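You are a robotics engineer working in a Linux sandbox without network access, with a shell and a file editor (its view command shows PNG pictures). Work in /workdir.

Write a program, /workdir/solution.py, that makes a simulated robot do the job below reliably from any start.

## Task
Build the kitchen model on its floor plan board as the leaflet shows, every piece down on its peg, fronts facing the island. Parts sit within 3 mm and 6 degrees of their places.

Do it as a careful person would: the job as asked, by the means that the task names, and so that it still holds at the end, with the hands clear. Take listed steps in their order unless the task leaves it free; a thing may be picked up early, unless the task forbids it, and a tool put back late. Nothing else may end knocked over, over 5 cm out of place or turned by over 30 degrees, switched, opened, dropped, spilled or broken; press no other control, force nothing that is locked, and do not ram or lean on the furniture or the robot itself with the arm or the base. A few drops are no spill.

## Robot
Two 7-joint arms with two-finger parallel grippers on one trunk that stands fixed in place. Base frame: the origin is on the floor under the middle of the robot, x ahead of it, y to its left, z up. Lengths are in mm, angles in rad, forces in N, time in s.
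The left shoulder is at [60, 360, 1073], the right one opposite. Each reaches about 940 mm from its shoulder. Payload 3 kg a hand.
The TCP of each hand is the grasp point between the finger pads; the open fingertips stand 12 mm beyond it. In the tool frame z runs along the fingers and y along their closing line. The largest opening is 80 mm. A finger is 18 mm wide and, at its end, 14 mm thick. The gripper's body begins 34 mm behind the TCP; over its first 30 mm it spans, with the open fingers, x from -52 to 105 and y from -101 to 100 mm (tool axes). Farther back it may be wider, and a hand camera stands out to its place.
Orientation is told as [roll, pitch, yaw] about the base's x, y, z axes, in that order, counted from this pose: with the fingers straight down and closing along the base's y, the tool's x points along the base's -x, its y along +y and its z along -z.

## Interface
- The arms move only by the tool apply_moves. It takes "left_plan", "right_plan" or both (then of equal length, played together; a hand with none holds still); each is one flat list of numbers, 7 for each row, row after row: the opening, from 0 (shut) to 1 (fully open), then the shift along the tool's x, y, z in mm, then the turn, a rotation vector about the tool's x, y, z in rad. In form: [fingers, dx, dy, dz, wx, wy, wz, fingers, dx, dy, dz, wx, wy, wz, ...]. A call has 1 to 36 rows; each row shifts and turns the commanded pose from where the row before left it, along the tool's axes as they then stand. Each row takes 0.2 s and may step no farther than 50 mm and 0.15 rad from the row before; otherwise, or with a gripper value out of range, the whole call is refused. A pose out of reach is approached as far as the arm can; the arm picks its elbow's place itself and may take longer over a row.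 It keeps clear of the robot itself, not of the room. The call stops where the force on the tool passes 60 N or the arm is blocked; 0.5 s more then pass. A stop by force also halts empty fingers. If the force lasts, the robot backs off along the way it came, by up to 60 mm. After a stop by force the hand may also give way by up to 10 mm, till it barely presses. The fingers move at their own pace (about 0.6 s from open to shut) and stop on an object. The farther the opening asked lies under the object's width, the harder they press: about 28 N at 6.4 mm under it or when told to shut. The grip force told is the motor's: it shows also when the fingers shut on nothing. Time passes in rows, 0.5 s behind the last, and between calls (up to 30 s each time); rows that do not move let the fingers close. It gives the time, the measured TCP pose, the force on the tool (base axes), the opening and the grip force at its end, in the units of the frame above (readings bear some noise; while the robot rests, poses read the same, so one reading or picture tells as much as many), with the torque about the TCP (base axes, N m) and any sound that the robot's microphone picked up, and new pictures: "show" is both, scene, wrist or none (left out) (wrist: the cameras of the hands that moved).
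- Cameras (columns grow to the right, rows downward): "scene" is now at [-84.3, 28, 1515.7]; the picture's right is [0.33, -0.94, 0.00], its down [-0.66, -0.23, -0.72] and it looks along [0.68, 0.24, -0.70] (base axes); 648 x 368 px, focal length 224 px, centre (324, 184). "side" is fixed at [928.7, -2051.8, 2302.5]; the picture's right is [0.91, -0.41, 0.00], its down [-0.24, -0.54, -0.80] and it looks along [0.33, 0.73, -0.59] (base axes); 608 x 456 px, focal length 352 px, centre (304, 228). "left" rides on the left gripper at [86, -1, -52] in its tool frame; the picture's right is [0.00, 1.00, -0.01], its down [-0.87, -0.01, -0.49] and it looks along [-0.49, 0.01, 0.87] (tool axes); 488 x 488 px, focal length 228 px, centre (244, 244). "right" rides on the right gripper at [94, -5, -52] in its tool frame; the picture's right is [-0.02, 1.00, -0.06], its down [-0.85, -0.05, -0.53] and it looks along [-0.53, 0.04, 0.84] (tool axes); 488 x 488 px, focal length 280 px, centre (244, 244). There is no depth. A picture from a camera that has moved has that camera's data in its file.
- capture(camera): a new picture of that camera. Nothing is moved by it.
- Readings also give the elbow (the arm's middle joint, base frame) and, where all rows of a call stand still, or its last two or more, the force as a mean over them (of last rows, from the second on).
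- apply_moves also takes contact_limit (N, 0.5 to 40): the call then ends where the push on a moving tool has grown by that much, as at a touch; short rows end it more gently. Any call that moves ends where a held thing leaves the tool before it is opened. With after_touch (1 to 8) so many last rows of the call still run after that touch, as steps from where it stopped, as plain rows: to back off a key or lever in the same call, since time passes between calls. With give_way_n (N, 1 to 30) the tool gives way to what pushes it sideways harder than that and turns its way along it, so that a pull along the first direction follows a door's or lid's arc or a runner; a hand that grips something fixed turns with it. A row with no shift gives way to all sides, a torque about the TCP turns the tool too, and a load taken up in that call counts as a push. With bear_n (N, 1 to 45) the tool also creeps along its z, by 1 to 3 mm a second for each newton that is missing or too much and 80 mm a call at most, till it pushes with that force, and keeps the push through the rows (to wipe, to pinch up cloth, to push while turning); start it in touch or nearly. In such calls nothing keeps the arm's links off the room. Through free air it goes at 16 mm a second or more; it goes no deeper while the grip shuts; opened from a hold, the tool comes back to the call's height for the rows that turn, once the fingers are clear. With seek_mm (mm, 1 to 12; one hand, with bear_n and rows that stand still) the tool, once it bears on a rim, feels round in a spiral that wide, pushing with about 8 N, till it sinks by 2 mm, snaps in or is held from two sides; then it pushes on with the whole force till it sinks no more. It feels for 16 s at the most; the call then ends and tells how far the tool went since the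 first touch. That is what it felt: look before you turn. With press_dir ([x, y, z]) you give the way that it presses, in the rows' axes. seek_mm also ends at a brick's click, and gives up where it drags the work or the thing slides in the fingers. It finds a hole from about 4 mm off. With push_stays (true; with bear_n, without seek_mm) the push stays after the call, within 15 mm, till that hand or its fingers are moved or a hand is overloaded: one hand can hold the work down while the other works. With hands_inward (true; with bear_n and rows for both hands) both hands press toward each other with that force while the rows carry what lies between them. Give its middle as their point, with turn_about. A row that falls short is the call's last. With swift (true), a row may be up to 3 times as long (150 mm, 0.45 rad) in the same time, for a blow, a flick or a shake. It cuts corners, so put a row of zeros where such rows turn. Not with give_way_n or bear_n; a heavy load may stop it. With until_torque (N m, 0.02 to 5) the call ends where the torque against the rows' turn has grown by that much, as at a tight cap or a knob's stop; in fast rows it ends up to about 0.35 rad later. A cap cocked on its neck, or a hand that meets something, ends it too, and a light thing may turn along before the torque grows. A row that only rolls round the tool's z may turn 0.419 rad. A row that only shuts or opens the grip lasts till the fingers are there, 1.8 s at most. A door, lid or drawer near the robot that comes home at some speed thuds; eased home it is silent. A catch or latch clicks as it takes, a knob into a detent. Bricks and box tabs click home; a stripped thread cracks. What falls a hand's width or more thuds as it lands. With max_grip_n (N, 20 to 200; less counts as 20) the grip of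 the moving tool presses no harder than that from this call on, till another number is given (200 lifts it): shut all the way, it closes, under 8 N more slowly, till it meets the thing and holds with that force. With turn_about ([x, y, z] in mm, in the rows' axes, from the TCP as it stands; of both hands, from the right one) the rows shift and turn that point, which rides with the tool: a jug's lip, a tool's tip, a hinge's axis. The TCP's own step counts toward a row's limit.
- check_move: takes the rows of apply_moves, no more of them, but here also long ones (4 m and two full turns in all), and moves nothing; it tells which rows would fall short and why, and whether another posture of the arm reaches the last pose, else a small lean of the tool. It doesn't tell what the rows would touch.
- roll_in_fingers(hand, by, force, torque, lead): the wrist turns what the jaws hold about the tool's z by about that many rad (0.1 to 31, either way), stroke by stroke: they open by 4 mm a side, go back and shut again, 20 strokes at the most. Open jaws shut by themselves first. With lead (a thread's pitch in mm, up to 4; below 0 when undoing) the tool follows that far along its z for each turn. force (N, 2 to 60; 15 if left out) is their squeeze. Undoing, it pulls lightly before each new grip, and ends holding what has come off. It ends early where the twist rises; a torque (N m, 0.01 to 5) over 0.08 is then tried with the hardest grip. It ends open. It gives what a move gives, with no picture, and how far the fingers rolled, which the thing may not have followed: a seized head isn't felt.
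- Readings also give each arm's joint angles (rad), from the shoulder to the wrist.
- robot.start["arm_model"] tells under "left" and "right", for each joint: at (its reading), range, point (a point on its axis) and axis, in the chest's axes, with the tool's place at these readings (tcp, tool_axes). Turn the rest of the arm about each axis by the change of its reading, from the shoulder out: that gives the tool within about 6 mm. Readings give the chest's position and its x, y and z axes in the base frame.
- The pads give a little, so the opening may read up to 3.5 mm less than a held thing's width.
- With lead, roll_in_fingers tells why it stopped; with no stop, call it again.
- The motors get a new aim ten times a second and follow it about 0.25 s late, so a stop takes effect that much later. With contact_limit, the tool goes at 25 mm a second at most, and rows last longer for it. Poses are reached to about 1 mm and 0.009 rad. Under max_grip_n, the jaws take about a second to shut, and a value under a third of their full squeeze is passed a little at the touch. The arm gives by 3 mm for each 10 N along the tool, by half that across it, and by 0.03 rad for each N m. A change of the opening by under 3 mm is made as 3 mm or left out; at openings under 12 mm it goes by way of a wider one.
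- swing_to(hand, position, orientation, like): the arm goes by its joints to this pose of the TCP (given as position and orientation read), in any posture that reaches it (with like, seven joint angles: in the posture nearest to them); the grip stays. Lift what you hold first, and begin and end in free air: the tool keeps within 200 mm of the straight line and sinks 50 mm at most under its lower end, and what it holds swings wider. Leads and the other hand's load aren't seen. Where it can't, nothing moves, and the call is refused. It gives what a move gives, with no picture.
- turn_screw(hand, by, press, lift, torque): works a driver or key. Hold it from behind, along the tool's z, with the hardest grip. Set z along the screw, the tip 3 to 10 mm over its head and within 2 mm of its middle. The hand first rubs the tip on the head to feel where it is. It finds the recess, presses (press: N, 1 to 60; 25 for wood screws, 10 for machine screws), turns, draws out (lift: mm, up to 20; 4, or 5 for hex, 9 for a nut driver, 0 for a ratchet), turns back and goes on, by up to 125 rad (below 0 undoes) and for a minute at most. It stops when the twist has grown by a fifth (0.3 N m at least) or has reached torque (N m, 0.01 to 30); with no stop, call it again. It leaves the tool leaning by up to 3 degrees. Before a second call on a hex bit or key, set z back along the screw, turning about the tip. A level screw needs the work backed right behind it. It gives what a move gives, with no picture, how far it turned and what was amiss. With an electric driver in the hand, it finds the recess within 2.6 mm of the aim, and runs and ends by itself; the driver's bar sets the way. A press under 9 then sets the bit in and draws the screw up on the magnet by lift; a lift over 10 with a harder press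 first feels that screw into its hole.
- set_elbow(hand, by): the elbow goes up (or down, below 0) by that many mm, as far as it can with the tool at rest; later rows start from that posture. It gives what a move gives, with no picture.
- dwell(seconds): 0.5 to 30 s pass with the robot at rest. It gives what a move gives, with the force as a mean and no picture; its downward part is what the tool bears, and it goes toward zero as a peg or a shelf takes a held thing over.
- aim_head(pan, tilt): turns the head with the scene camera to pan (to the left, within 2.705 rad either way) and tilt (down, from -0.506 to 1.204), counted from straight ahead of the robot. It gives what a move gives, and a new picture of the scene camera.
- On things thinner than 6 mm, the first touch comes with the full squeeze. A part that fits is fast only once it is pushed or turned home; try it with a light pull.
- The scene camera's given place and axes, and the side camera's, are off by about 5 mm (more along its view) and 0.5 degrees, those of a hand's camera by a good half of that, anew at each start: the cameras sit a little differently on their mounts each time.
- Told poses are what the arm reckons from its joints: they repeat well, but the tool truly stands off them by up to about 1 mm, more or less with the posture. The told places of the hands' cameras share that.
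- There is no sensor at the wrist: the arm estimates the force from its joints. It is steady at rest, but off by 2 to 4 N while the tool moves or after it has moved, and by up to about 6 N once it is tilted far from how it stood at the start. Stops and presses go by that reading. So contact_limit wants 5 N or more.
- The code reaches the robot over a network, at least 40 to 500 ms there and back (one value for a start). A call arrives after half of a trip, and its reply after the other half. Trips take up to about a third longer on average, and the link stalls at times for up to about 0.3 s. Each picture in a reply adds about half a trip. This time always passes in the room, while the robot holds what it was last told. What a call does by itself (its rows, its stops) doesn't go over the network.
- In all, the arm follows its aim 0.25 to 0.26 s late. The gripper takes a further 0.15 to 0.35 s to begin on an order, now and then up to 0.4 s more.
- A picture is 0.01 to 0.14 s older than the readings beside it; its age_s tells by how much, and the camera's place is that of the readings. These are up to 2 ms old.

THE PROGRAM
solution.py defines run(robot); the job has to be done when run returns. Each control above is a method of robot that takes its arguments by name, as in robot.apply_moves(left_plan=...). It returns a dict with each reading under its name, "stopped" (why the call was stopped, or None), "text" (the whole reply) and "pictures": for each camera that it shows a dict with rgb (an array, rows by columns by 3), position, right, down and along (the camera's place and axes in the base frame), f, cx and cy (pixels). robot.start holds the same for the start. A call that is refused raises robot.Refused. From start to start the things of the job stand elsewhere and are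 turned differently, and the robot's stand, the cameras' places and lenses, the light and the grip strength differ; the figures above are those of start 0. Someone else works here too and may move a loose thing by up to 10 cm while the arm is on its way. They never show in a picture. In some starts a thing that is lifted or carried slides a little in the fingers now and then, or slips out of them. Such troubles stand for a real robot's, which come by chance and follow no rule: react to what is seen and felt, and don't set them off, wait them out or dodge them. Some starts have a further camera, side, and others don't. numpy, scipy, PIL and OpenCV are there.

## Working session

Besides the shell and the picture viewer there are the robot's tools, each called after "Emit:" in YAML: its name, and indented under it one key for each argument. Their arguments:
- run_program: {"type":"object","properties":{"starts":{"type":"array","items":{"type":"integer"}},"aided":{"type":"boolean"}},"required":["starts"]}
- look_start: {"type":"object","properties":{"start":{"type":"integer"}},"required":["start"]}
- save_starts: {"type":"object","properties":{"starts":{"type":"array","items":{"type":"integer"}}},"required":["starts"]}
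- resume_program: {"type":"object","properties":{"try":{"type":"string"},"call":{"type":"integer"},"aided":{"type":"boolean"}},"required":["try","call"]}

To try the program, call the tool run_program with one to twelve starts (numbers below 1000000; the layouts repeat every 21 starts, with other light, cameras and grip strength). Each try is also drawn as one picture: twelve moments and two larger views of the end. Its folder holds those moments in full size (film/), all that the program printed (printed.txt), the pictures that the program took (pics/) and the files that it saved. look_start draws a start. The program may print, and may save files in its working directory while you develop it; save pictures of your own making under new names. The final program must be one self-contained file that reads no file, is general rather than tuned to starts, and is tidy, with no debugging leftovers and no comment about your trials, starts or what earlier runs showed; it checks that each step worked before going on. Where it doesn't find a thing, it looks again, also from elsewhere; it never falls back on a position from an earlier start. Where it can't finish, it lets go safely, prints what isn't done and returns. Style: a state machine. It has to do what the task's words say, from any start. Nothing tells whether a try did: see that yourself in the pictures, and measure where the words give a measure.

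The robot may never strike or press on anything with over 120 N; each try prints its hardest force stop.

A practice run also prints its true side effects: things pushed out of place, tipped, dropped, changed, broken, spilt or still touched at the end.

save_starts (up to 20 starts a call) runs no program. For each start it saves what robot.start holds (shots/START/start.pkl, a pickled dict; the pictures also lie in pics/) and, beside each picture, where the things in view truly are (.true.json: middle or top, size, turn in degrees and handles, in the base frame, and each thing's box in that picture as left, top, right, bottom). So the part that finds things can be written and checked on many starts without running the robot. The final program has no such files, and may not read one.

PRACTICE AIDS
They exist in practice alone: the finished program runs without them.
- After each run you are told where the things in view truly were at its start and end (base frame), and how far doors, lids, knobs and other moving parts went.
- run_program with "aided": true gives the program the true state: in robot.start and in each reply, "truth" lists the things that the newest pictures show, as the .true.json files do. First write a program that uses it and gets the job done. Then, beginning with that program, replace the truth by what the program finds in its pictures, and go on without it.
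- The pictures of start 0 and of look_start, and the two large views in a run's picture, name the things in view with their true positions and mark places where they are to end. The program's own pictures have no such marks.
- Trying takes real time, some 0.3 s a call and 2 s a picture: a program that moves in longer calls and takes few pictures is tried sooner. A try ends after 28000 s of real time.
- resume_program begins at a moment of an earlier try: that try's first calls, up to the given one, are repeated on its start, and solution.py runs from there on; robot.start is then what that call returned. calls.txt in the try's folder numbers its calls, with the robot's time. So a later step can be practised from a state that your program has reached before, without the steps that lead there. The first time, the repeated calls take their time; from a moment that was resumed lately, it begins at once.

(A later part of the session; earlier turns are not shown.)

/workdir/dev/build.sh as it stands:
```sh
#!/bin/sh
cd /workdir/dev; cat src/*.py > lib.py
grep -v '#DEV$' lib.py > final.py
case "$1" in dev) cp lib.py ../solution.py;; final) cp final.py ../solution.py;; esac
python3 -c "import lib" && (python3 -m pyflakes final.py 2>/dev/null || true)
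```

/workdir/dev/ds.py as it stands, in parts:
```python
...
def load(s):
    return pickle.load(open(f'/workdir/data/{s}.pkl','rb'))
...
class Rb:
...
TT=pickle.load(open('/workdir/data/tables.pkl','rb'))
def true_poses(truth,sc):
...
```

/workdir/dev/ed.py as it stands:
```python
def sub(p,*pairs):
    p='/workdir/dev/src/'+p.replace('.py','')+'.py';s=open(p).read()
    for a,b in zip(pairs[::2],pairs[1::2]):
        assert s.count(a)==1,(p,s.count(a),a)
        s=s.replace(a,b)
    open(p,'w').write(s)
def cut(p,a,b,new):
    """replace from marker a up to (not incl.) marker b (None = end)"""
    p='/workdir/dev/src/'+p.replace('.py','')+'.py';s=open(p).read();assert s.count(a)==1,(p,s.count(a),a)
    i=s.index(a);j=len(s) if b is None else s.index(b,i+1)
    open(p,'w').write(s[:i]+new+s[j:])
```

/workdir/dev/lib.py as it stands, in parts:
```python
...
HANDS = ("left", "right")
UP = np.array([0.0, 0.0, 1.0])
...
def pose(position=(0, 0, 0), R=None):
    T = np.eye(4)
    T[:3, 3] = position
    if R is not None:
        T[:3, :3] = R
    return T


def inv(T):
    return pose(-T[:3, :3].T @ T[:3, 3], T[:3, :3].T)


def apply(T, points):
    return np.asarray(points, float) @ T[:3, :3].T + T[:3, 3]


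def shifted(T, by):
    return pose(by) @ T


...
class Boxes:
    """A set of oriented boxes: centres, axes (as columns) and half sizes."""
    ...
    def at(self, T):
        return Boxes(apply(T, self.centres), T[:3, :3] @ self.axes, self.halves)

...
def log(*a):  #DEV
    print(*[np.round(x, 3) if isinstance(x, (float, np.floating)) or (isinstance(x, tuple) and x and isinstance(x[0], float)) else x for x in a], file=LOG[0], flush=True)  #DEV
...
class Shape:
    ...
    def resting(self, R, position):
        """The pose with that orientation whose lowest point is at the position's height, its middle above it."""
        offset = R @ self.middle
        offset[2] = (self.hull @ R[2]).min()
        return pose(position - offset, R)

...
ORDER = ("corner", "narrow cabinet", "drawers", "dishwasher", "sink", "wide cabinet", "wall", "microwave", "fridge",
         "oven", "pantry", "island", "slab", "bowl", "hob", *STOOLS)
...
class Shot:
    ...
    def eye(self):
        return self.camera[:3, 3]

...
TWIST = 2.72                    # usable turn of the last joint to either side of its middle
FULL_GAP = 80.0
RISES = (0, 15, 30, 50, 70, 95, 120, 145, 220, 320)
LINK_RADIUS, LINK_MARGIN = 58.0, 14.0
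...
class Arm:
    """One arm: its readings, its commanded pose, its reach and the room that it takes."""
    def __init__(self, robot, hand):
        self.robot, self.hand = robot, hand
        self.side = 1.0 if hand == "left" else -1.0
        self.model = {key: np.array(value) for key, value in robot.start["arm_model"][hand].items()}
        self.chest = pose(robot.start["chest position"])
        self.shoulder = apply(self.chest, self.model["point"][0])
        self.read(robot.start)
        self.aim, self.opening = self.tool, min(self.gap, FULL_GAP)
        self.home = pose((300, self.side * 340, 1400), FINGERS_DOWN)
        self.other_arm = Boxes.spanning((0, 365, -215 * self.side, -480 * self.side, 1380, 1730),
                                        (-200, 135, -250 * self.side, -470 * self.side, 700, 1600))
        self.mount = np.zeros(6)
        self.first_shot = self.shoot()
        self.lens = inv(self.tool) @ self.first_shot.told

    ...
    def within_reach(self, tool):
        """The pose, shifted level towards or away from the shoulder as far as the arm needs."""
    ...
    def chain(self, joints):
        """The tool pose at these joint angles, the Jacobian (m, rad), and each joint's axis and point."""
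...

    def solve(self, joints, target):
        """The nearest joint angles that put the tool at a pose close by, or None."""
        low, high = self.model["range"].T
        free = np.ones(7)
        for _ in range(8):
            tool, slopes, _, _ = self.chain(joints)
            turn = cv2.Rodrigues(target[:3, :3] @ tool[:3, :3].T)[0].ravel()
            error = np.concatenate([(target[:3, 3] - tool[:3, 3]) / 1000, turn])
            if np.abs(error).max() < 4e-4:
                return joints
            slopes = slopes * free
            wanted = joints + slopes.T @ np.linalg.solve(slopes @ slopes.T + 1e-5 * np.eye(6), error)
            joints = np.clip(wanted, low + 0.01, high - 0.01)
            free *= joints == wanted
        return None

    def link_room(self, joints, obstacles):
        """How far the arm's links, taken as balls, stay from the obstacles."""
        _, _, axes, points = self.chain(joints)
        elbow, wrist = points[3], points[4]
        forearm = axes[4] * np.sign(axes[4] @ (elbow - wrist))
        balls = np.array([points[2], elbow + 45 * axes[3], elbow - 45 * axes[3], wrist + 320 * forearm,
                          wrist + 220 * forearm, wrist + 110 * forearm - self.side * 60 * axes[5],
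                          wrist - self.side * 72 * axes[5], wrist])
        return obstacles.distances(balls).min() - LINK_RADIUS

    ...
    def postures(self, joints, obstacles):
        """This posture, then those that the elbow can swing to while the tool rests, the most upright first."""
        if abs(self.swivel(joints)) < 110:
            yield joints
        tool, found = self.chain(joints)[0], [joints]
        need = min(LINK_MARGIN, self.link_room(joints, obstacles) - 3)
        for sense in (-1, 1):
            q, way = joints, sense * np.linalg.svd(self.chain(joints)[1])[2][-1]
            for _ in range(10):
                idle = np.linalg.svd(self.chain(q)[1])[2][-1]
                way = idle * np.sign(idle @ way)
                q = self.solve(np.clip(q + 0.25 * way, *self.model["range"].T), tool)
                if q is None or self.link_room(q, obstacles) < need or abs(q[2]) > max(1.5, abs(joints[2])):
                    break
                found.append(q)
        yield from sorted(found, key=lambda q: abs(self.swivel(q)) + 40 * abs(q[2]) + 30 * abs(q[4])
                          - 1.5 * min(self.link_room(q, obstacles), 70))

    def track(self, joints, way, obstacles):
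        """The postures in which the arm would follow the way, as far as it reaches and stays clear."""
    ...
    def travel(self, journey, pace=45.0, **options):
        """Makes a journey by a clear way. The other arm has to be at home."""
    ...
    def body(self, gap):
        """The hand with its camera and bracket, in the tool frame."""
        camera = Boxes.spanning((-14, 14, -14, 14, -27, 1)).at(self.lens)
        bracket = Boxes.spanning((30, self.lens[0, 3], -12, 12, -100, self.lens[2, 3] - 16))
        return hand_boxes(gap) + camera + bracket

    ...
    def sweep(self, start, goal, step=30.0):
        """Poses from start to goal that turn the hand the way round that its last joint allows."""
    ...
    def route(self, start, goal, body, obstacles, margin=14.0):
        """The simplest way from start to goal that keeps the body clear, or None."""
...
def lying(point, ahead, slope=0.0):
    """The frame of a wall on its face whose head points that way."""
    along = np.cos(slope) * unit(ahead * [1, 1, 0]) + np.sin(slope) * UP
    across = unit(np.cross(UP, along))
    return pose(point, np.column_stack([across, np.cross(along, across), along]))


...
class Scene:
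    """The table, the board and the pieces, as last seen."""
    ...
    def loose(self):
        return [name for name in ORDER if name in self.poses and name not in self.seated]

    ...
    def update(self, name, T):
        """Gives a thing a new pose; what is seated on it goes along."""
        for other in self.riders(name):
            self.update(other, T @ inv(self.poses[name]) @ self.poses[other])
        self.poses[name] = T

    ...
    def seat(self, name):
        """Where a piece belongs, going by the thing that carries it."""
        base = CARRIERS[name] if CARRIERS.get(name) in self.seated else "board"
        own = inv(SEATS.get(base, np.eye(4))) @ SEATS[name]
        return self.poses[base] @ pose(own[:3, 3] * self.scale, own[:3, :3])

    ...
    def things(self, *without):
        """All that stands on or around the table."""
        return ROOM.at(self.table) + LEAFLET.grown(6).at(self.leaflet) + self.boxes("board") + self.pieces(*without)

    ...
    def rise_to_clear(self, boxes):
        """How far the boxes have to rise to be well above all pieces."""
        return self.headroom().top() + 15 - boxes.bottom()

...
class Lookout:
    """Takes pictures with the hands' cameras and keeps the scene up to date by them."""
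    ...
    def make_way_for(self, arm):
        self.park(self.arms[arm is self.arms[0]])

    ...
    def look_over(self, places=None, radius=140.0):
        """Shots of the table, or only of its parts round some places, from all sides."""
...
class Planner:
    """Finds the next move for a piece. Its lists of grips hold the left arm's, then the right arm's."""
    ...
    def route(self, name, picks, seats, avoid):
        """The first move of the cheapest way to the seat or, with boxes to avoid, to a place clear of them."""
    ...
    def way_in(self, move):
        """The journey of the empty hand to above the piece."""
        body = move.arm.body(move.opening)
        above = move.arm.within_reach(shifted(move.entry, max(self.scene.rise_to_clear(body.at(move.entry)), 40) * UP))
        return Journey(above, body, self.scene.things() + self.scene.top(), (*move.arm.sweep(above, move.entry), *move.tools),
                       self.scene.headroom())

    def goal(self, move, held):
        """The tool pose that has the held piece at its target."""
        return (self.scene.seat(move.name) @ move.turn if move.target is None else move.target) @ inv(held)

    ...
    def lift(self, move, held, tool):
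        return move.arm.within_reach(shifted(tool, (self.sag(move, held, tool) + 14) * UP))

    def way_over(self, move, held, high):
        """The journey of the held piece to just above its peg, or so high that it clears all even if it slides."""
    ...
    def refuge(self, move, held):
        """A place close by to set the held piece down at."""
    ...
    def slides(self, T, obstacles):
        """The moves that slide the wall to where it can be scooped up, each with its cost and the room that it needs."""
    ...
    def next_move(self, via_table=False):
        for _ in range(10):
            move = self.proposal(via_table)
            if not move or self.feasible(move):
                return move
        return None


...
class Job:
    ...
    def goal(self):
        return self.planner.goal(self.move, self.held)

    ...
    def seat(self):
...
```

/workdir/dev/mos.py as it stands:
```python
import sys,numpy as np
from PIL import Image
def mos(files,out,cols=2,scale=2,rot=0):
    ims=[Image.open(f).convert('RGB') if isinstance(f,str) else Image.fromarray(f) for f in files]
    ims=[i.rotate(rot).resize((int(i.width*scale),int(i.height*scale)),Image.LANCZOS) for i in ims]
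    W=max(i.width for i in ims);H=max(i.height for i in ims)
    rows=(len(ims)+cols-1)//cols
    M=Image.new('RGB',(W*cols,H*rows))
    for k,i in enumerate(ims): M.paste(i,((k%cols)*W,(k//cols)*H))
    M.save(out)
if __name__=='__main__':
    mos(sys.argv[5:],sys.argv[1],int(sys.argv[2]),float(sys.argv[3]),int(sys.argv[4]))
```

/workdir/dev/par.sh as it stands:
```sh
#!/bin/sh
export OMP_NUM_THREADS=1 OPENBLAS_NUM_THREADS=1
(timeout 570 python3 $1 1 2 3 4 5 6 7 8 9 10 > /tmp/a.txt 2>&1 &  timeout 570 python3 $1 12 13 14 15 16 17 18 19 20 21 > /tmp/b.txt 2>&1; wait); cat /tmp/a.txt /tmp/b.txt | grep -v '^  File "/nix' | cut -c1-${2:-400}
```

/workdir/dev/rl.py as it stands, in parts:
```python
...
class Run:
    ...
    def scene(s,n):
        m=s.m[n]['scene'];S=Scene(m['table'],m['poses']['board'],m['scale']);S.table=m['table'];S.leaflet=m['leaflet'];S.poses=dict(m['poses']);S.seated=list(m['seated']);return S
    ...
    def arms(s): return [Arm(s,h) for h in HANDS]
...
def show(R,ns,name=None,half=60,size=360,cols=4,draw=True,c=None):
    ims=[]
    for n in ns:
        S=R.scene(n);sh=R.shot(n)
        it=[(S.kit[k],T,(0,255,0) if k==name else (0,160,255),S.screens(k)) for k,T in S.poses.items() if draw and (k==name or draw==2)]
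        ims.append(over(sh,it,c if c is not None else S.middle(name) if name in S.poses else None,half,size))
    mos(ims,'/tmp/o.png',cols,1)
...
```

View /workdir/runs/017_start20/film.png

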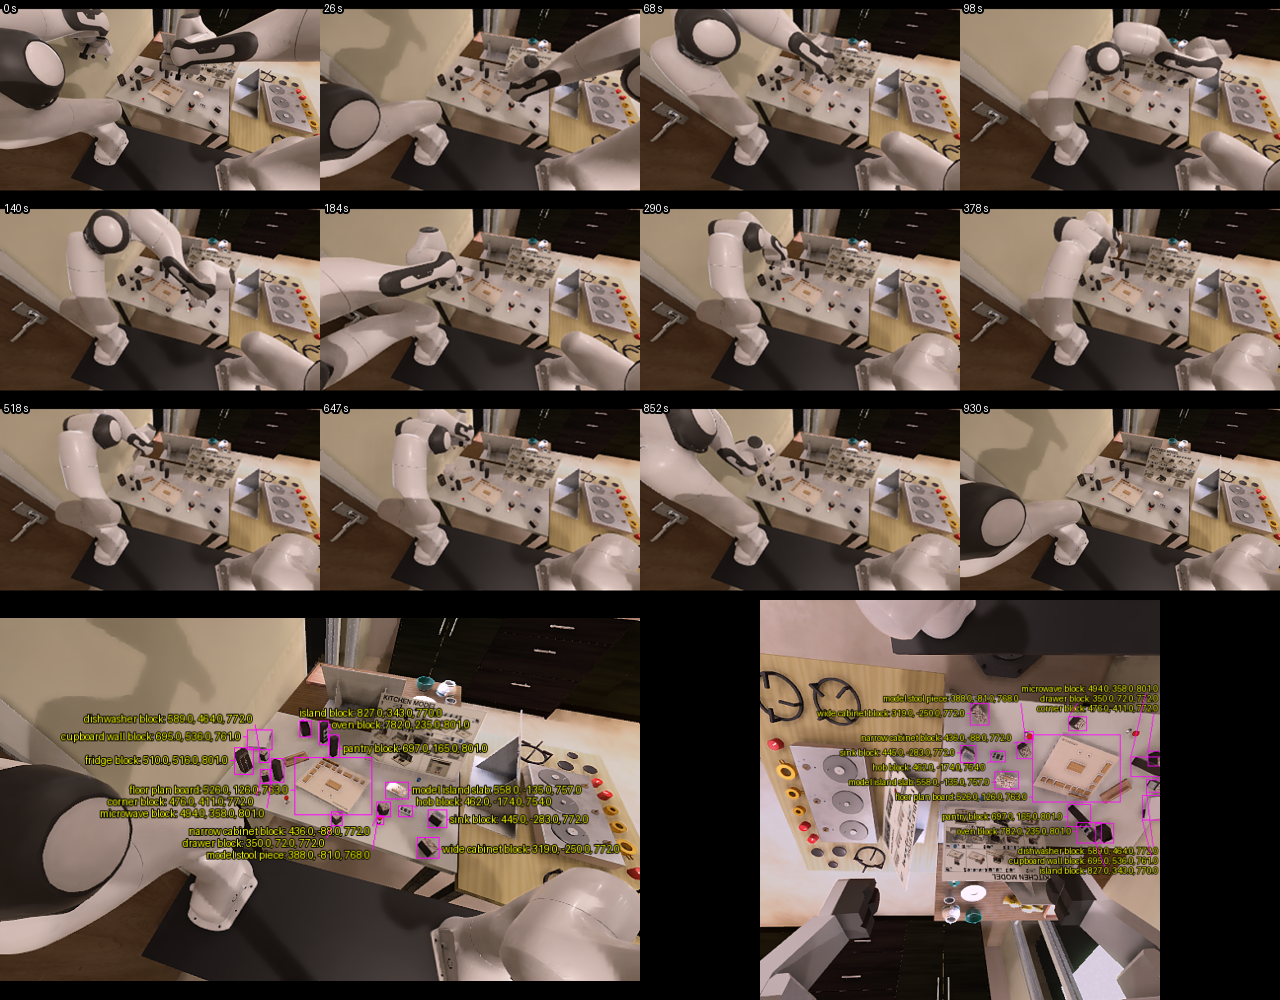

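```bash
cd /workdir/dev; cat > t28.py <<'EOF'
from rl import *
R=Run('017_start20');arms=R.arms();a=arms[0];S=R.scene(424);P=Planner(S,arms)
q=np.array([0.45,-0.19,-0.68,2.72,0.16,0.1,-3.]);a.joints=q;a.aim=a.tool=R.m[413]['tool']
fixed=S.things(*S.loose())
for c,m,r in sorted(P.slides(S.poses['wall'],fixed),key=lambda o:o[0])[:8]:
    j=P.way_in(m);obst=j.obstacles+a.other_arm
    way=a.route(a.aim,j.goal,j.body,obst+j.cushion)
    tr=np.array(a.track(q,way,obst));print(round(c,2),m.note,len(way),len(tr),tr.min(0),tr.max(0))
EOF
python3 t28.py | sed 's/np.float64//g'; cat ik1.py | head -40
```

```text
from ds import *
import re,glob
np.set_printoptions(precision=2,suppress=True,linewidth=200)
class Rb:
    def __init__(s,d): s.start=d['start'];s.d=d
    def capture(s,camera): return dict(pictures={camera:s.pic(camera)})
    def pic(s,h):
        l=[l for l in s.d['log'] if l['h']==h][0]
        R = Rotation.from_euler("xyz", s.start[h + "_orientation"]).as_matrix() @ FINGERS_DOWN
        T=pose(s.start[h+'_position'],R)@inv(l['tool']);p=dict(l['pic'])
        p['position']=apply(T,p['position'])
        for k in('right','down','along'):p[k]=T[:3,:3]@p[k]
        return p
def fk(m,off,q):
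    T=np.eye(4);ax=[];pt=[]
    for i in range(7):
        a=T[:3,:3]@m['axis'][i];p=apply(T,m['point'][i]);ax.append(a);pt.append(p)
        T=nudged(T,np.r_[0,0,0,a*(q[i]-m['at'][i])],p)
    tool=T@pose(m['tcp'],np.array(m['tool_axes']).T)
    J=np.vstack([np.cross(ax,tool[:3,3]-np.array(pt)).T/1000,np.array(ax).T])
    return shifted(tool,off),J,np.array(pt)+off
rows=[]
for s in (4,9,12,17,5):
    d=load(s);rb=Rb(d);T=d['table']
    LEAF=Boxes.spanning((0,200,-470,-40,0,300)).at(pose((95,0,0),rot([0,.25,0])))
    ROOM=Boxes.spanning((-1500,1500,480,700,-700,1500),(-310,310,-480,480,-40,0),(-200,900,-900,-540,-40,320),(370,900,-900,480,-40,320))+LEAF
    room=ROOM.at(T)+Boxes.spanning((-310,310,-480,480,0,135)).at(T)
    L=[l for l in open(glob.glob(f'/workdir/runs/00[89]_start{s}/log.txt')[0]) if 'joint angles' in l]
    Q=[np.array(eval(re.search(r'angles: (\[.*?\])',l).group(1))) for l in L]
    a=Arm(rb,'left');m=d['start']['arm_model']['left'];off=a.tool[:3,3]-m['tcp']
    for i in range(1,len(L)):
        if L[i].startswith('left survey') and L[i-1].startswith('left survey') and 'stopped' not in L[i]:
            way=a.route(d['log'][i-1]['tool'],d['log'][i]['tool'],a.body(80),room)
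            q=Q[i-1].copy();at=d['log'][i-1]['tool'];path=[]
            for w in way:
                for k in (.25,.5,.75,1,1):
                    g=between(at,w,k);t,J,pt=fk(m,off,q)
                    q+=np.linalg.pinv(J)@np.r_[(g[:3,3]-t[:3,3])/1000,rotvec(g[:3,:3]@t[:3,:3].T)]
                at=w
            n=np.linalg.svd(J)[2][-1];n*=np.sign(n[2])Traceback (most recent call last):
  File "/workdir/dev/t28.py", line 5, in <module>
    for c,m,r in sorted(P.slides(S.poses['wall'],fixed),key=lambda o:o[0])[:8]:
                                 ~~~~~~~^^^^^^^^
KeyError: 'wall'
```

```bash
cd /workdir/dev; sed -i "s/^fixed=/S.poses['wall']=pose([647.38,532.06,756.84],rot(np.radians([59.53,62.32,75.83])));fixed=/" t28.py; python3 t28.py | sed 's/np.float64//g'
```

```text
4.16 ('slide', (2.7), (0.1), (1.3)) 43 43 [-0.74 -0.26 -1.96  1.78 -0.61 -0.24 -3.64] [1.88 0.56 0.52 2.91 1.19 0.88 1.92]
4.18 ('slide', (2.7), (0.2), (1.3)) 43 43 [-0.74 -0.26 -1.96  1.78 -0.61 -0.24 -3.64] [1.88 0.56 0.52 2.91 1.19 0.88 1.92]
4.27 ('slide', (2.7), (0.3), (1.3)) 43 43 [-0.74 -0.26 -1.96  1.78 -0.61 -0.24 -3.64] [1.88 0.56 0.52 2.91 1.19 0.88 1.92]
4.3 ('slide', (2.7), (0.3), (1.3)) 43 43 [-0.74 -0.26 -1.96  1.78 -0.61 -0.24 -3.64] [1.88 0.56 0.52 2.91 1.19 0.88 1.92]
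4.36 ('slide', (2.7), (0.3), (1.3)) 43 43 [-0.74 -0.26 -1.96  1.78 -0.61 -0.24 -3.64] [1.88 0.56 0.52 2.91 1.19 0.88 1.92]
4.38 ('slide', (2.7), (0.3), (1.3)) 43 43 [-0.74 -0.26 -1.96  1.78 -0.61 -0.24 -3.64] [1.88 0.56 0.52 2.91 1.19 0.88 1.92]
4.41 ('slide', (2.7), (0.4), (1.3)) 43 43 [-0.74 -0.26 -1.96  1.78 -0.61 -0.24 -3.64] [1.88 0.56 0.52 2.91 1.19 0.88 1.92]
4.42 ('slide', (2.7), (0.4), (1.3)) 43 43 [-0.74 -0.26 -1.96  1.78 -0.61 -0.24 -3.64] [1.88 0.56 0.52 2.91 1.19 0.88 1.92]
```

```bash
cd /workdir/dev; grep -n -A62 "^closed 16.0" ../runs/017_start26/log.txt | cut -c1-190 | grep -v swing
```

```text
360:closed 16.0 16.669 [ 1.6 -6.8  0.2]
361-== CARRY t=482.5
362-  TRUE moved wall [827.0, 650.0, 767.0] -> [800.0, 538.0, 806.0] -84.0 -> 48.0 tilt 86
363-  pic 315 left
364-held 0.086 [ 0.02  0.16  0.17  0.   -0.01  0.01] 0.281 [ 0.38 -0.   10.17  0.    0.9   0.  ] 11.027
365-  ERR wall [-4.1  4.  10.9] yaw 119.3 tilt 90.3 86
366-  ERR board [-0.7 -0.2 -1.3] yaw 0.1 tilt 0.0 0
367-== SET_DOWN t=485.1
368-press [ -2.17   0.88 -13.87  -0.05  -0.29  -0.26] [-1.1 -1.9  1. ] stopped in row 4 (left hand): the force on the tool changed by as much as was asked; the commanded pose now lies on the
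369-press [ -1.96   1.38 -13.4   -0.05  -0.29  -0.26] [-0.9 -1.7  0.2] stopped in row 5 (left hand): the force on the tool changed by as much as was asked; the commanded pose now lies on the
370-TROUBLE SET_DOWN something is under the wall
371-== RECOVER t=490.2
372-== CARRY t=491.5
373-  TRUE moved wall [800.0, 538.0, 806.0] -> [803.0, 542.0, 808.0] 48.0 -> 93.0 tilt 88
374-  pic 322 left
375-held 0.108 [ 0.02  0.03  0.03  0.03 -0.    0.  ] 0.237 [ 3.54 -0.    5.27 -0.   -3.56 -0.  ] 10.169
376-  ERR wall [-7.2  0.2 10.2] yaw 52.7 tilt 90.0 88
377-  ERR board [-0.7 -0.2 -1.3] yaw 0.1 tilt 0.0 0
378-== SET_DOWN t=493.9
379-press [ -2.14   0.87 -12.33   0.04  -0.23  -0.11] [-2.1 -0.5  0. ] stopped in row 4 (left hand): the force on the tool changed by as much as was asked; the commanded pose now lies on the
380-press [ -2.38   0.36 -12.07  -0.01  -0.23  -0.11] [-2.7 -0.4 -0.3] stopped in row 4 (left hand): the force on the tool changed by as much as was asked; the commanded pose now lies on the
381-== RELEASE t=499.0
382-  TRUE moved wall [803.0, 542.0, 808.0] -> [807.0, 541.0, 783.0] 93.0 -> -150.0 tilt 90
383-  pic 328 left
384-  presence wall 0.225 174 1.0
385-doubt wall 0.225
386-released wall [ 0.    1.04 -0.08  0.89 -0.   -0.  ]
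387-  ERR wall [-10.1   0.6  -0.3] yaw -59.0 tilt 90.0 90
388-== CHOOSE t=502.9
389-== SEARCH t=502.9
390-  pic 332 left
391-  pic 335 left
392-  pic 338 left
393-  pic 341 left
394-  pic 344 left
395-  pic 347 left
396-  pic 350 left
397-look 256 7 0.783
398-  review board 0.943 3264 [0.12 0.16 0.   0.   0.   0.02]
399-  refit dishwasher 6 0.964 0.97 [ 0.09 -0.04 -0.31 -0.06 -0.15  0.05]
400-  review dishwasher 0.964 [ 0.01  0.07  0.    0.    0.   -0.26] False
401-  refit rest 6 0.707 0.811 [-0.93  0.12 -0.23  5.46  0.21 -0.07]
402-  review rest 0.707 [-0.05 -0.21  0.    0.    0.    0.18] False
403-[] []
404-['wall'] [[0.85, 0.23, 0.22, 0.2, 0.18]]
405-[] []
406-[] []
407-[] []
408-[] []
409-[] []
410-[] []
411-[] []
412-  refit wall 6 0.865 0.893 [-0.73  0.07 -0.03  0.03  0.   -0.14]
413-  certain? wall [851.05 575.42 782.71  23.53 -87.75  23.53] 0.853 0.0 0.0
414-found ['wall'] unsure [] missing []
415-  ERR wall [-1.  -0.  -0.3] yaw -180.0 tilt 90.0 90
416-== CHOOSE t=522.0
417-route wall 3.159 10.186
418-move wall left tool [780.55 526.26 816.79] [ 0.43  0.25 -0.87] 31.254 48.254 grip [34.08 -7.29 85.64] to [804.09 541.34 731.66] False 0.0
419-== REACH t=522.0
420-  pic 353 left
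421-sight wall [ 0.   -0.62 -0.33 -0.33  0.   -0.  ] tool [-31.31   1.44 -56.88  -0.28  -0.2   -0.59]
422-  ERR wall [-0.6 -0.1 -0.3] yaw 179.7 tilt 90.0 90
```

```bash
cd /workdir/dev; sed -n 1,184p src/62_lookout.py; tail -32 ../runs/017_start29/log.txt | cut -c1-200
```

```text
# ---------------------------------------------------------------- looking

PIECES = (*ORDER, "rest")


class Lookout:
    """Takes pictures with the hands' cameras and keeps the scene up to date by them."""

    def __init__(self, scene, arms):
        self.scene, self.arms = scene, arms
        self.chance = np.random.default_rng(0)
        self.doubts = set()     # things that a picture didn't show where they should be
        self.confirmed = {}     # how often each thing was doubted and then found unmoved

    def park(self, arm):
        if apart(arm.aim, arm.home)[0] > 5:
            arm.travel(Journey(arm.home, arm.body(arm.opening), self.scene.things() + self.scene.top()))

    def make_way_for(self, arm):
        self.park(self.arms[arm is self.arms[0]])

    def shoot(self, arm):
        shot = arm.shoot().balance(self.scene.table, self.scene.screens() + self.scene.boxes("board")[:1])
        record(self.scene, shot)  #DEV
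        return shot

    def check(self, shot, *without):
        """What the shot should show, and doesn't, falls under doubt."""
        scene = self.scene
        for name in set(scene.poses) - set(without):
            shape, T, screens = scene.kit[name], scene.poses[name], scene.screens(name)
            if np.linalg.norm(shot.eye - T[:3, 3]) < 350 and share_in_view(shot, shape, T, screens) > 0.45:
                share, due = agreement([shot], shape, T, screens, slack_of(shot, scene.middle(name)), True)
                tones = ramp(skin_likeness([shot], shape, T, screens), 0.1, 0.5)
                presence = (share * due + 3) / (due + 4) * (0.55 + 0.45 * tones)
                if presence < 0.6: log("  presence", name, presence, due, share_in_view(shot, shape, T, screens))  #DEV
                if presence < (0.17 if name in scene.seated else 0.36) - 0.1 * self.confirmed.get(name, 0):
                    log("doubt", name, presence)  #DEV
                    self.doubts.add(name)

    def fit_base(self, name, shot):
        """Fits the board and the thing that has the piece's peg anew, by a shot from above that peg."""
        scene = self.scene
        for base in filter(None, ("board", CARRIERS.get(name))):
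            T = fit_pose([shot], scene.kit[base], scene.poses[base], scene.screens(base), [1, 1, 0, 0, 0, 0.01],
                         (6, 4, 2.5, 1.5), pose(scene.seat(name)[:3, 3]))
            log("base", base, six(inv(scene.seat(name)) @ T @ inv(scene.poses[base]) @ scene.seat(name)), agreement([shot], scene.kit[base], T, scene.screens(base)))  #DEV
            share, due = agreement([shot], scene.kit[base], T, scene.screens(base), 1.5)
            if share > 0.4 and due > (60 if base == "board" else 15):
                scene.update(base, T)

    def look(self, points, ways, count, near, arms=None):
        """Takes up to that many shots that show the points, each from about its way and that near."""
        room, screens, shots = self.scene.things() + self.scene.headroom(), self.scene.screens(), []
        views = [(arm, tool) for arm in arms or self.arms for tool in arm.viewpoints(self.chance, points, ways, near, room)]
        worth = np.zeros((len(views) + 1, len(points)))
        for row, (arm, tool) in zip(worth, views):
            shot = arm.preview(tool)
            rays = shot.eye - points
            row[:] = (np.minimum(1, near / np.linalg.norm(rays, axis=1)) ** 3 * ramp(np.sum(unit(rays) * ways, 1), 0.6, 0.9)
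                      * (1 - apart(arm.aim, tool)[0] / 5000 - apart(arm.aim, tool)[1] / 40))
            row[row > 0.05] *= shot.sees(points[row > 0.05], screens, 25)
        seen = np.full(len(points), 0.05)
        for _ in range(3):
            chosen = best_cover(worth, seen, count - len(shots))
            for arm in sorted(self.arms, key=lambda arm: arm.aim[2, 3]):
                todo = [i for i in chosen if views[i][0] is arm]
                while todo:
                    i = min(todo, key=lambda i: len(arm.sweep(arm.aim, views[i][1])))
                    todo.remove(i)
                    if self.visit(*views[i]):
                        shots.append(self.shoot(arm))
                        seen = np.maximum(seen, worth[i])
                    worth[i] = 0
        log("look", len(views), len(shots), seen.mean())  #DEV
        return shots

    def visit(self, arm, tool):
        try:
            self.make_way_for(arm)
            arm.opening = FULL_GAP
            arm.travel(Journey(tool, arm.body(FULL_GAP), self.scene.things() + self.scene.headroom()))
        except NoWay as trouble:
            log("visit", trouble, six(tool))  #DEV
            return False
        return True

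    def look_at_board(self, arm):
        """Shots of the board from all round, to calibrate that hand's camera by."""
        corners = apply(self.scene.board, lifted(rectangle(170, 130), BOARD_TOP + 8))
        ways = unit(lifted(circle(0.9, sides=6), 1))
        return self.look(np.repeat(corners, len(ways), 0), np.tile(ways, (4, 1)), 6, 280, [arm])

    def look_over(self, places=None, radius=140.0):
        """Shots of the table, or only of its parts round some places, from all sides."""
        scene, half = self.scene, np.array(TABLE_SIZE) / 2
        cells = apply(scene.table, level_grid(15 - half, half, 57, 0)).reshape(-1, 3)
        cells = cells[np.any(apply(inv(scene.leaflet), cells)[:, :2] * [-1, 1] > -50, 1)]
        if places is not None:
            distances = np.linalg.norm(cells[:, None, :2] - np.array(places)[:, :2], axis=2).min(1)
            cells = cells[distances < radius + distances.min()]
        points = np.repeat(np.concatenate([cells + 25 * UP, cells + 95 * UP]), 4, 0)
        ways = np.tile(unit(QUARTERS @ rot_z(np.pi / 4) + 1.2 * UP), (2 * len(cells), 1))
        return self.look(points, ways, 4 + len(cells) // 8, 300)

    def look_around(self, names, count):
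        """Close shots of the pieces' sides."""
        scene, points, ways = self.scene, [], []
        for name in names:
            R, size = scene.poses[name][:3, :3], scene.kit[name].size
            for axis, side in itertools.product(np.argsort(np.abs(R[2]))[:2], (-1, 1)):
                points.append(scene.middle(name) + side * R[:, axis] * (size[axis] / 2 + 3))
                ways.append(unit(side * R[:, axis] + UP))
        return self.look(np.array(points), np.array(ways), count, 210)

    def certain(self, name, shots):
        """Whether the shots show a piece well enough to tell which one it is and where its front is."""
        scene = self.scene
        shape, T, screens = scene.kit[name], scene.poses[name], scene.screens(name)
        best = best_shots(shots, shape, T, screens)
        merit, views = merit_of(best, shape, T, screens), sum(share_in_view(shot, shape, T, screens) for shot in best)
        likeness, in_view = front_likeness(shots, shape, T, screens)
        log("  certain?", name, six(T), merit, likeness, in_view)  #DEV
        if merit < (0.55 if name == "wall" else 0.35) or views < 1.5:
            return False
        if shape.marks is None or likeness * np.sqrt(in_view) > 0.38:
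            return True
        others = [fit for _, fit in settle(shots, name, shape, T, screens) if apart(fit, T)[1] > 0.5]
        return in_view < 0.3 and shape.size[2] > 2 * shape.size[1] and all(
            front_missing(shots, shape, fit, screens) for fit in others)

    def review_board(self, shots):
        """Fits the board, with all that is seated, anew; looks for it afresh if the shots don't show it there."""
        scene, screens = self.scene, self.scene.screens(*self.scene.seated)
        model = scene.kit["board"].bearing((scene.kit[name], inv(scene.board) @ scene.poses[name]) for name in scene.seated)

        def fitted(guess):
            T = fit_pose(shots, model, guess, screens, [10, 10, 0, 0, 0, 0.05], (8, 6, 4, 2.5, 1.5))
            return *agreement(shots, model, T, screens, 2.0, True), T

        share, expected, T = fitted(scene.board)
        if expected > 200 and share < 0.55:
            share, expected, T = max((fitted(guess_board(shot, scene.floor)[1]) for shot in shots), key=lambda fit: fit[0])
        log("  review board", share, expected, six(inv(scene.board) @ T))  #DEV
        self.confirm("board", apart(scene.board, T)[0] < 2)
        if expected > 200 and share >= 0.55:
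            scene.update("board", T)

    def confirm(self, name, unmoved):
        self.confirmed[name] = unmoved * (self.confirmed.get(name, 0) + (name in self.doubts))

    def review(self, places, shots):
        """Fits the things near the places anew; pieces that the shots don't show there are forgotten."""
        scene = self.scene
        self.review_board(shots)
        near = [name for name in PIECES if name in scene.poses
                and any(np.linalg.norm((scene.middle(name) - place)[:2]) < 130 for place in places)]
        for name in near:
            shape, before, screens = scene.kit[name], scene.poses[name], scene.screens(name)
            merit, T = refit(best_shots(shots, shape, before, screens), name, shape, before, screens)
            log("  review", name, merit, six(inv(before) @ T), name in scene.seated and six(inv(scene.seat(name)) @ T))  #DEV
            if front_missing(shots, shape, T, screens) and merit > 0.3:
                log("front missing", name, front_likeness(shots, shape, T, screens))  #DEV
                scene.forget(name)
            elif merit > 0.3:
                scene.poses[name] = T
                if name in scene.seated and not scene.sits(name, T, 4.5):
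                    scene.unseat(name)
            elif name not in scene.seated or skin_likeness(shots, shape, before, screens) < 0.45:
                scene.forget(name)
            self.confirm(name, name in scene.poses and apart(before, T)[0] < 2)

    def ways_to_rest(self, name, fallen):
        """Orientations and heights at which to look for a piece."""
        floor = self.scene.floor
        ways = [(np.eye(3), floor)]
        if fallen:
            ways = list(itertools.product(standing_turns(name), (floor, floor + (BOARD_TOP + 2) * self.scene.scale)))
        if name == "wall":
            ways += [(np.eye(3), floor + 9.5)] + [(rot([np.radians(roll), 0, 0]), floor) for roll in (78, 88, 98)]
        return ways

visit the right arm has no clear way [740.94 501.22 947.86 -67.46 158.98 -21.02]
no way False [ 684.62  -70.43 1006.35] [ 300. -340. 1400.] [ 2.81 -0.86 -2.07  1.39 -0.59  1.38  0.81]
visit the right arm has no clear way [823.18 331.4  979.28 -37.5  166.18  15.26]
no way False [ 684.62  -70.43 1006.35] [ 300. -340. 1400.] [ 2.81 -0.86 -2.07  1.39 -0.59  1.38  0.81]
visit the right arm has no clear way [725.24 590.23 920.7  128.83 105.67  57.89]
no way False [ 684.62  -70.43 1006.35] [ 300. -340. 1400.] [ 2.81 -0.86 -2.07  1.39 -0.59  1.38  0.81]
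visit the right arm has no clear way [ 844.3   450.79  957.89  130.88 -114.31   14.3 ]
no way False [ 684.62  -70.43 1006.35] [ 300. -340. 1400.] [ 2.81 -0.86 -2.07  1.39 -0.59  1.38  0.81]
visit the right arm has no clear way [853.59 414.89 977.26 147.58 -98.14  13.79]
no way False [ 684.62  -70.43 1006.35] [ 300. -340. 1400.] [ 2.81 -0.86 -2.07  1.39 -0.59  1.38  0.81]
visit the right arm has no clear way [868.41 553.2  996.39 141.42  99.07  37.38]
no way False [ 684.62  -70.43 1006.35] [ 300. -340. 1400.] [ 2.81 -0.86 -2.07  1.39 -0.59  1.38  0.81]
visit the right arm has no clear way [854.14 498.92 954.63 103.43 119.51  -4.62]
no way False [ 684.62  -70.43 1006.35] [ 300. -340. 1400.] [ 2.81 -0.86 -2.07  1.39 -0.59  1.38  0.81]
visit the right arm has no clear way [ 826.31  345.36 1016.73  143.87 -105.34    8.05]
no way False [ 684.62  -70.43 1006.35] [ 300. -340. 1400.] [ 2.81 -0.86 -2.07  1.39 -0.59  1.38  0.81]
visit the right arm has no clear way [ 758.95  367.22  956.14  -28.53 -175.36  -20.06]
no way False [ 684.62  -70.43 1006.35] [ 300. -340. 1400.] [ 2.81 -0.86 -2.07  1.39 -0.59  1.38  0.81]
visit the right arm has no clear way [ 831.99  560.86 1008.48  129.88  113.44   32.16]
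no way False [ 684.62  -70.43 1006.35] [ 300. -340. 1400.] [ 2.81 -0.86 -2.07  1.39 -0.59  1.38  0.81]
visit the right arm has no clear way [ 916.97  422.47 1075.19 -163.52  -41.89  -43.08]
no way False [ 684.62  -70.43 1006.35] [ 300. -340. 1400.] [ 2.81 -0.86 -2.07  1.39 -0.59  1.38  0.81]
visit the right arm has no clear way [ 875.6   339.14 1003.58  145.74   79.36   15.11]
no way False [ 684.62  -70.43 1006.35] [ 300. -340. 1400.] [ 2.81 -0.86 -2.07  1.39 -0.59  1.38  0.81]
visit the right arm has no clear way [ 811.03  495.56  915.33  133.5  -110.83   38.39]
no way False [ 684.62  -70.43 1006.35] [ 300. -340. 1400.] [ 2.81 -0.86 -2.07  1.39 -0.59  1.38  0.81]
visit the right arm has no clear way [827.96 542.53 927.9  153.03  89.49   7.76]
look 258 0 0.05
  review board 0.0 0 [0. 0. 0. 0. 0. 0.]
  refit rest 0 0.0 0.0 [0. 0. 0. 0. 0. 0.]
  review rest 0.0 [0. 0. 0. 0. 0. 0.] False
[] []
```

```bash
cd /workdir/dev; grep -v "^visit\|refit\|certain\|ERR\|^\[" ../runs/017_start29/log.txt | uniq | grep -n -B22 -A4 -m1 "2.81 -0.86" | cut -c1-200; python3 - <<'EOF'
from rl import *
R=Run('017_start26');show(R,[315,322],'wall',half=110,size=440)
EOF
```

```text
38-  pic 92 left
39-  pic 95 left
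40-  pic 98 left
41-  pic 101 left
42-  pic 105 left
43-swing left [-0.33  0.83  0.79  1.73 -0.4   0.57 -2.74] [-0.42  0.76  0.86  1.77 -0.39  0.47 -2.74] [0.65 0.  ] t: 131.3
44-swing left [-0.1   0.73  0.52  1.74 -0.05  0.56 -2.96] [-0.22  0.63  0.62  1.78 -0.02  0.44 -2.97] [0.84 0.  ] t: 132.6
45-swing left [ 0.13  0.63  0.25  1.74  0.29  0.55 -3.17] [ 0.04  0.56  0.34  1.77  0.33  0.46 -3.2 ] [0.44 0.  ] t: 134.0
46-swing left [ 0.36  0.54 -0.02  1.74  0.64  0.54 -3.38] [ 0.31  0.53  0.04  1.75  0.59  0.53 -3.36] [0.47 0.01] t: 135.3
47-  pic 112 left
48-  pic 115 left
49-  pic 118 left
50-  pic 124 right
51-  pic 127 right
52-  pic 130 right
53-  pic 133 right
54-look 500 23 0.698
55-  review board 0.883 10482 [-0.02  0.25  0.    0.    0.    0.  ]
56-found ['microwave', 'fridge', 'oven', 'pantry', 'wall', 'island', 'corner', 'narrow cabinet', 'drawers', 'dishwasher', 'sink', 'wide cabinet', 'slab', 'hob', 'bowl', 'left stool', 'right stool', 'r
57-== CHOOSE t=170.3
58-tipping 7.976 ('slide', np.float64(3.0), np.float64(1.9), np.float64(3.0)) ()
59-== REACH t=170.3
60:no way False [ 684.62  -70.43 1006.35] [ 300. -340. 1400.] [ 2.81 -0.86 -2.07  1.39 -0.59  1.38  0.81]
61-TROUBLE REACH the right arm has no clear way
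62-== RECOVER t=170.3
63-== SEARCH t=198.2
64-no way False [ 684.62  -70.43 1006.35] [ 300. -340. 1400.] [ 2.81 -0.86 -2.07  1.39 -0.59  1.38  0.81]
```

View /tmp/o.png

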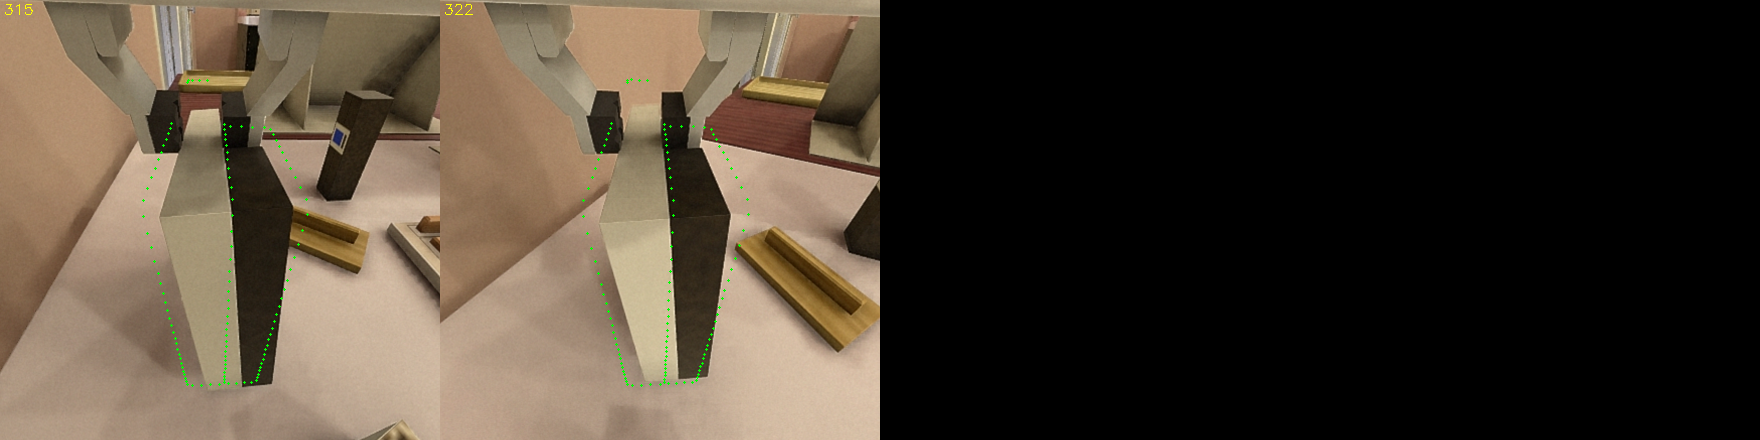

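```bash
cd /workdir/dev; cp -r src src_017; python3 - <<'EOF'
from ed import *
cut('40_arm','    def solve(','    def link_room','''    def solve(self, joints, target):
        """The nearest joint angles that put the tool at a pose close by, or None if a joint would leave its easy range."""
        low, high = np.minimum(self.limits[:, 0], joints - 0.01), np.maximum(self.limits[:, 1], joints + 0.01)
        for _ in range(8):
            tool, slopes, _, _ = self.chain(joints)
            turn = cv2.Rodrigues(target[:3, :3] @ tool[:3, :3].T)[0].ravel()
            error = np.concatenate([(target[:3, 3] - tool[:3, 3]) / 1000, turn])
            if np.abs(error).max() < 4e-4:
                WHY.update(np.flatnonzero((joints < low) | (joints > high)) + 1)  #DEV
                return joints if np.all((low < joints) & (joints < high)) else None
            joints = joints + slopes.T @ np.linalg.solve(slopes @ slopes.T + 1e-5 * np.eye(6), error)
        return None

''')
sub('40_arm','''        self.chest = pose(''','''        self.limits = np.clip(self.model["range"] + [0.02, -0.02], -EASY_RANGE[:, None], EASY_RANGE[:, None])
        self.chest = pose(''',
'''FULL_GAP = 80.0
''','''EASY_RANGE = np.array([2.2, 4, 2.0, 4, 4, 4, 4])    # keeps the shoulder from turning over
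WHY = collections.Counter()  #DEV
FULL_GAP = 80.0
''','''q = self.solve(np.clip(q + 0.25 * way, *self.model["range"].T), tool)
                if q is None or''','''q = self.solve(q, tool, 0.25 * way)
                if q is None or''',
'def solve(self, joints, target):','def solve(self, joints, target, nudge=0.0):',
'''        for _ in range(8):
            tool, slopes''','''        joints = joints + nudge
        for _ in range(8):
            tool, slopes''')
EOF
sh build.sh
cat > t11.py <<'EOF'
from ds import *
def scene_of(s):
    d=load(s);B,sc,m=pickle.load(open(f'/workdir/data/cal{s}.pkl','rb'))
    S=Scene(TT[s],B,sc);S.poses=pickle.load(open(f'/workdir/data/poses{s}.pkl','rb'));S.leaflet=pickle.load(open(f'/workdir/data/leaf{s}.pkl','rb'))
    for n,T in true_poses(d['truth'].values(),sc).items():
        if n in ORDER[:-2] or n=='rest': T[2,3]=S.floor;S.poses[n]=T
    arms=[Arm(Rb(d),h) for h in HANDS]
    for a in arms:
        q=np.array([0,-0.87,0,2.13,0,1.89,0.]);a.joints=a.track(q,a.sweep(a.chain(q)[0],a.home),Boxes())[-1];a.aim=a.tool=a.home
    return S,arms
N=collections.Counter()
def fake(a):
    def follow(ws,*k,**kw):
        for w in ws:
            for t in a.sweep(a.aim,w):
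                q=a.solve(a.joints,t)
                if q is None: N['limit']+=1
                else: a.joints=q
            a.aim=a.tool=w
        return True
    def tp(q): N['swings']+=int(np.ceil(np.abs(q-a.joints).max()/.4-.15));a.joints=q
    a.follow=follow;a.take_posture=tp;a.confirms=lambda w:True
if __name__=='__main__':
  LOG[0]=open('/tmp/t11_%s.log'%sys.argv[1],'w')
  for s in [int(x) for x in sys.argv[1:]]:
    S,arms=scene_of(s);P=Planner(S,arms);L=Lookout(S,arms);L.shoot=lambda a:0;out=[];t=time.time();log('=====',s);N.clear();WHY.clear()
    for a in arms: fake(a)
    v=L.visit
    def visit(*a): ok=v(*a);N['visit',ok]+=1;return ok
    L.visit=visit;L.look_over()
    for k in range(45):
        if len(S.seated)==17: break
        n=ORDER[len(S.seated)]
        m=P.next_move()
        out+=['x']*len(P.setbacks);P.setbacks=[]
        if not m: out.append(n.upper()+'!!');S.poses[n]=S.seat(n);S.seated.append(n);continue
        a=m.arm
        try:
            L.make_way_for(a);a.travel(P.way_in(m));a.follow(m.tools)
            if m.grip is not None:
                h=inv(m.grip);a.follow([P.lift(m,h,a.aim)])
                if m.turn is None: m.target=P.refuge(m,h)
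                a.travel(P.way_over(m,h,True));a.follow([P.goal(m,h)])
        except Trouble as e: out.append('[%s]'%e)
        a.follow([a.within_reach(shifted(a.aim,max(0,S.rise_to_clear(a.body(80).at(a.aim)))*UP))])
        if m.grip is None:
            w=m.way[-1];p=apply(w,S.kit['wall'].middle)*[1,1,0]+S.floor*UP
            S.poses['wall']=S.kit['wall'].resting(lying(p,w[:3,2],0.2)[:3,:3],p);out.append('SLIDE');continue
        tl=len(m.stroke)>1
        if m.target is None: S.poses[n]=S.seat(n);S.seated.append(n);out+=[n[:4]+'~']*int(tl)
        else: S.poses[m.name]=m.target;out.append(m.name[:4]+'~'*int(tl)+('' if m.name==n else '<'+n[:3]))
    print(s,k,round(time.time()-t),' '.join(out),dict(N),{int(k):v for k,v in WHY.items()},flush=True)
EOF
sh par.sh t11.py 330
```

```text
1 25 37 x x corn dish oven<sin wide frid<wal SLIDE wall~ wall {'swings': 15, ('visit', True): 24} {7: 8, 3: 7, 2: 5, 1: 17}
2 22 11 micr<nar pant<nar draw left<wal hob {'swings': 14, ('visit', True): 24} {4: 10, 6: 2, 7: 4, 2: 2}
3 21 14 frid<cor narr sink oven {'swings': 6, ('visit', True): 24} {1: 3, 3: 2, 7: 1}
4 21 22 oven<nar draw~<nar frid<wid slab {'swings': 17, ('visit', True): 24} {4: 30, 1: 6, 3: 2}
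5 26 27 dish oven<wal SLIDE wall~ wall wall micr slab<pan hob {'swings': 11, ('visit', True): 24} {2: 1, 7: 2}
6 20 19 draw micr slab {'swings': 13, ('visit', True): 24} {1: 5, 4: 8, 3: 1, 2: 1}
7 19 12 narr x sink {'swings': 10, ('visit', True): 24} {1: 4, 5: 19, 6: 16, 7: 16, 2: 1}
8 22 17 draw SLIDE wall~ wall x hob {'swings': 17, ('visit', True): 24} {1: 4, 6: 35, 7: 7, 5: 20, 2: 2}
9 22 19 narr dish bowl<wal frid oven {'swings': 24, ('visit', True): 24, 'limit': 1} {1: 8, 7: 6, 3: 5, 2: 2}
10 18 12 draw wall~ {'swings': 16, ('visit', True): 24} {2: 1, 1: 4, 7: 2}
12 21 17 narr draw sink oven x x {'swings': 16, ('visit', True): 24} {2: 1, 1: 11, 7: 32, 3: 19}
13 23 22 pant<cor sink hob<wal SLIDE wall~ wall {'swings': 25, ('visit', True): 24} {1: 8, 7: 30, 2: 4, 3: 4}
14 23 15 oven<cor narr SLIDE wall~ micr pant {'swings': 12, ('visit', True): 24} {1: 4, 4: 6, 7: 4}
15 21 14 narr draw wide [the right arm has no clear way] [the right arm has no clear way] [the right arm has no clear way] [the right arm has no clear way] [the right arm has no clear way] [the right arm has no clear way] [the right arm has no clear way] slab [the right arm has no clear way] [the right arm has no clear way] [the
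16 20 13 narr draw dish {'swings': 15, ('visit', True): 24} {1: 6}
17 18 10 pant {'swings': 19, ('visit', True): 23} {1: 9, 4: 33, 7: 2, 2: 9, 3: 5}
18 22 14 micr<cor draw wall~ oven pant hob {'swings': 16, ('visit', True): 24} {1: 6, 2: 1}
19 23 15 corn oven<nar draw sink micr<wid wall~ pant {'swings': 10, ('visit', True): 24} {1: 8}
20 21 28 isla<wal SLIDE wall~ frid {'swings': 19, ('visit', True): 24} {1: 10, 6: 8, 7: 8, 3: 2}
21 24 30 sink micr<wal frid<wal oven<wal SLIDE wall~ pant {'swings': 19, ('visit', True): 24} {4: 12, 2: 1, 6: 2}
```

```bash
cd /workdir/dev; grep -A200 "===== 15" /tmp/t11_12.log | grep -B4 -A3 -m2 "no way" | cut -c1-220
```

```text
===== 15
no way False [570.42 282.23 928.59] [391.11 346.42 988.07] [ 1.64  0.49 -1.37  2.45 -0.05  0.45  1.94]
visit the left arm has no clear way [ 391.11  346.42  988.07 -106.12  141.61  -20.58]
look 500 24 0.657
route corner 0.687 1.402
--
route wide cabinet 1.318 3.538
move wide cabinet right tool [391.3   44.84 769.33] [-0.43  0.25 -0.87] 32.152 49.152 grip [-1.75  0.   32.33] to [425.95 367.01 749.86] True 0.0
route wall 0.006 0.661
move wall left tool [625.   415.   834.81] [ 0. -0. -1.] 32.152 49.152 grip [ 0.   -7.5  97.81] to [574.06 316.47 749.86] True 0.0
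no way True [424.21 367.17 891.21] [ 300. -340. 1400.] [ 1.4   1.07 -0.36  0.99 -0.23  0.99  1.45]
route microwave 1.457 2.275
move microwave left tool [698.74 416.13 848.13] [ 0.08  0.25 -0.97] 32.152 49.152 grip [ -0.91   0.   111.13] to [541.92 249.53 749.86] True 0.0
no way True [424.21 367.17 891.21] [ 300. -340. 1400.] [ 1.4   1.07 -0.36  0.99 -0.23  0.99  1.45]
```

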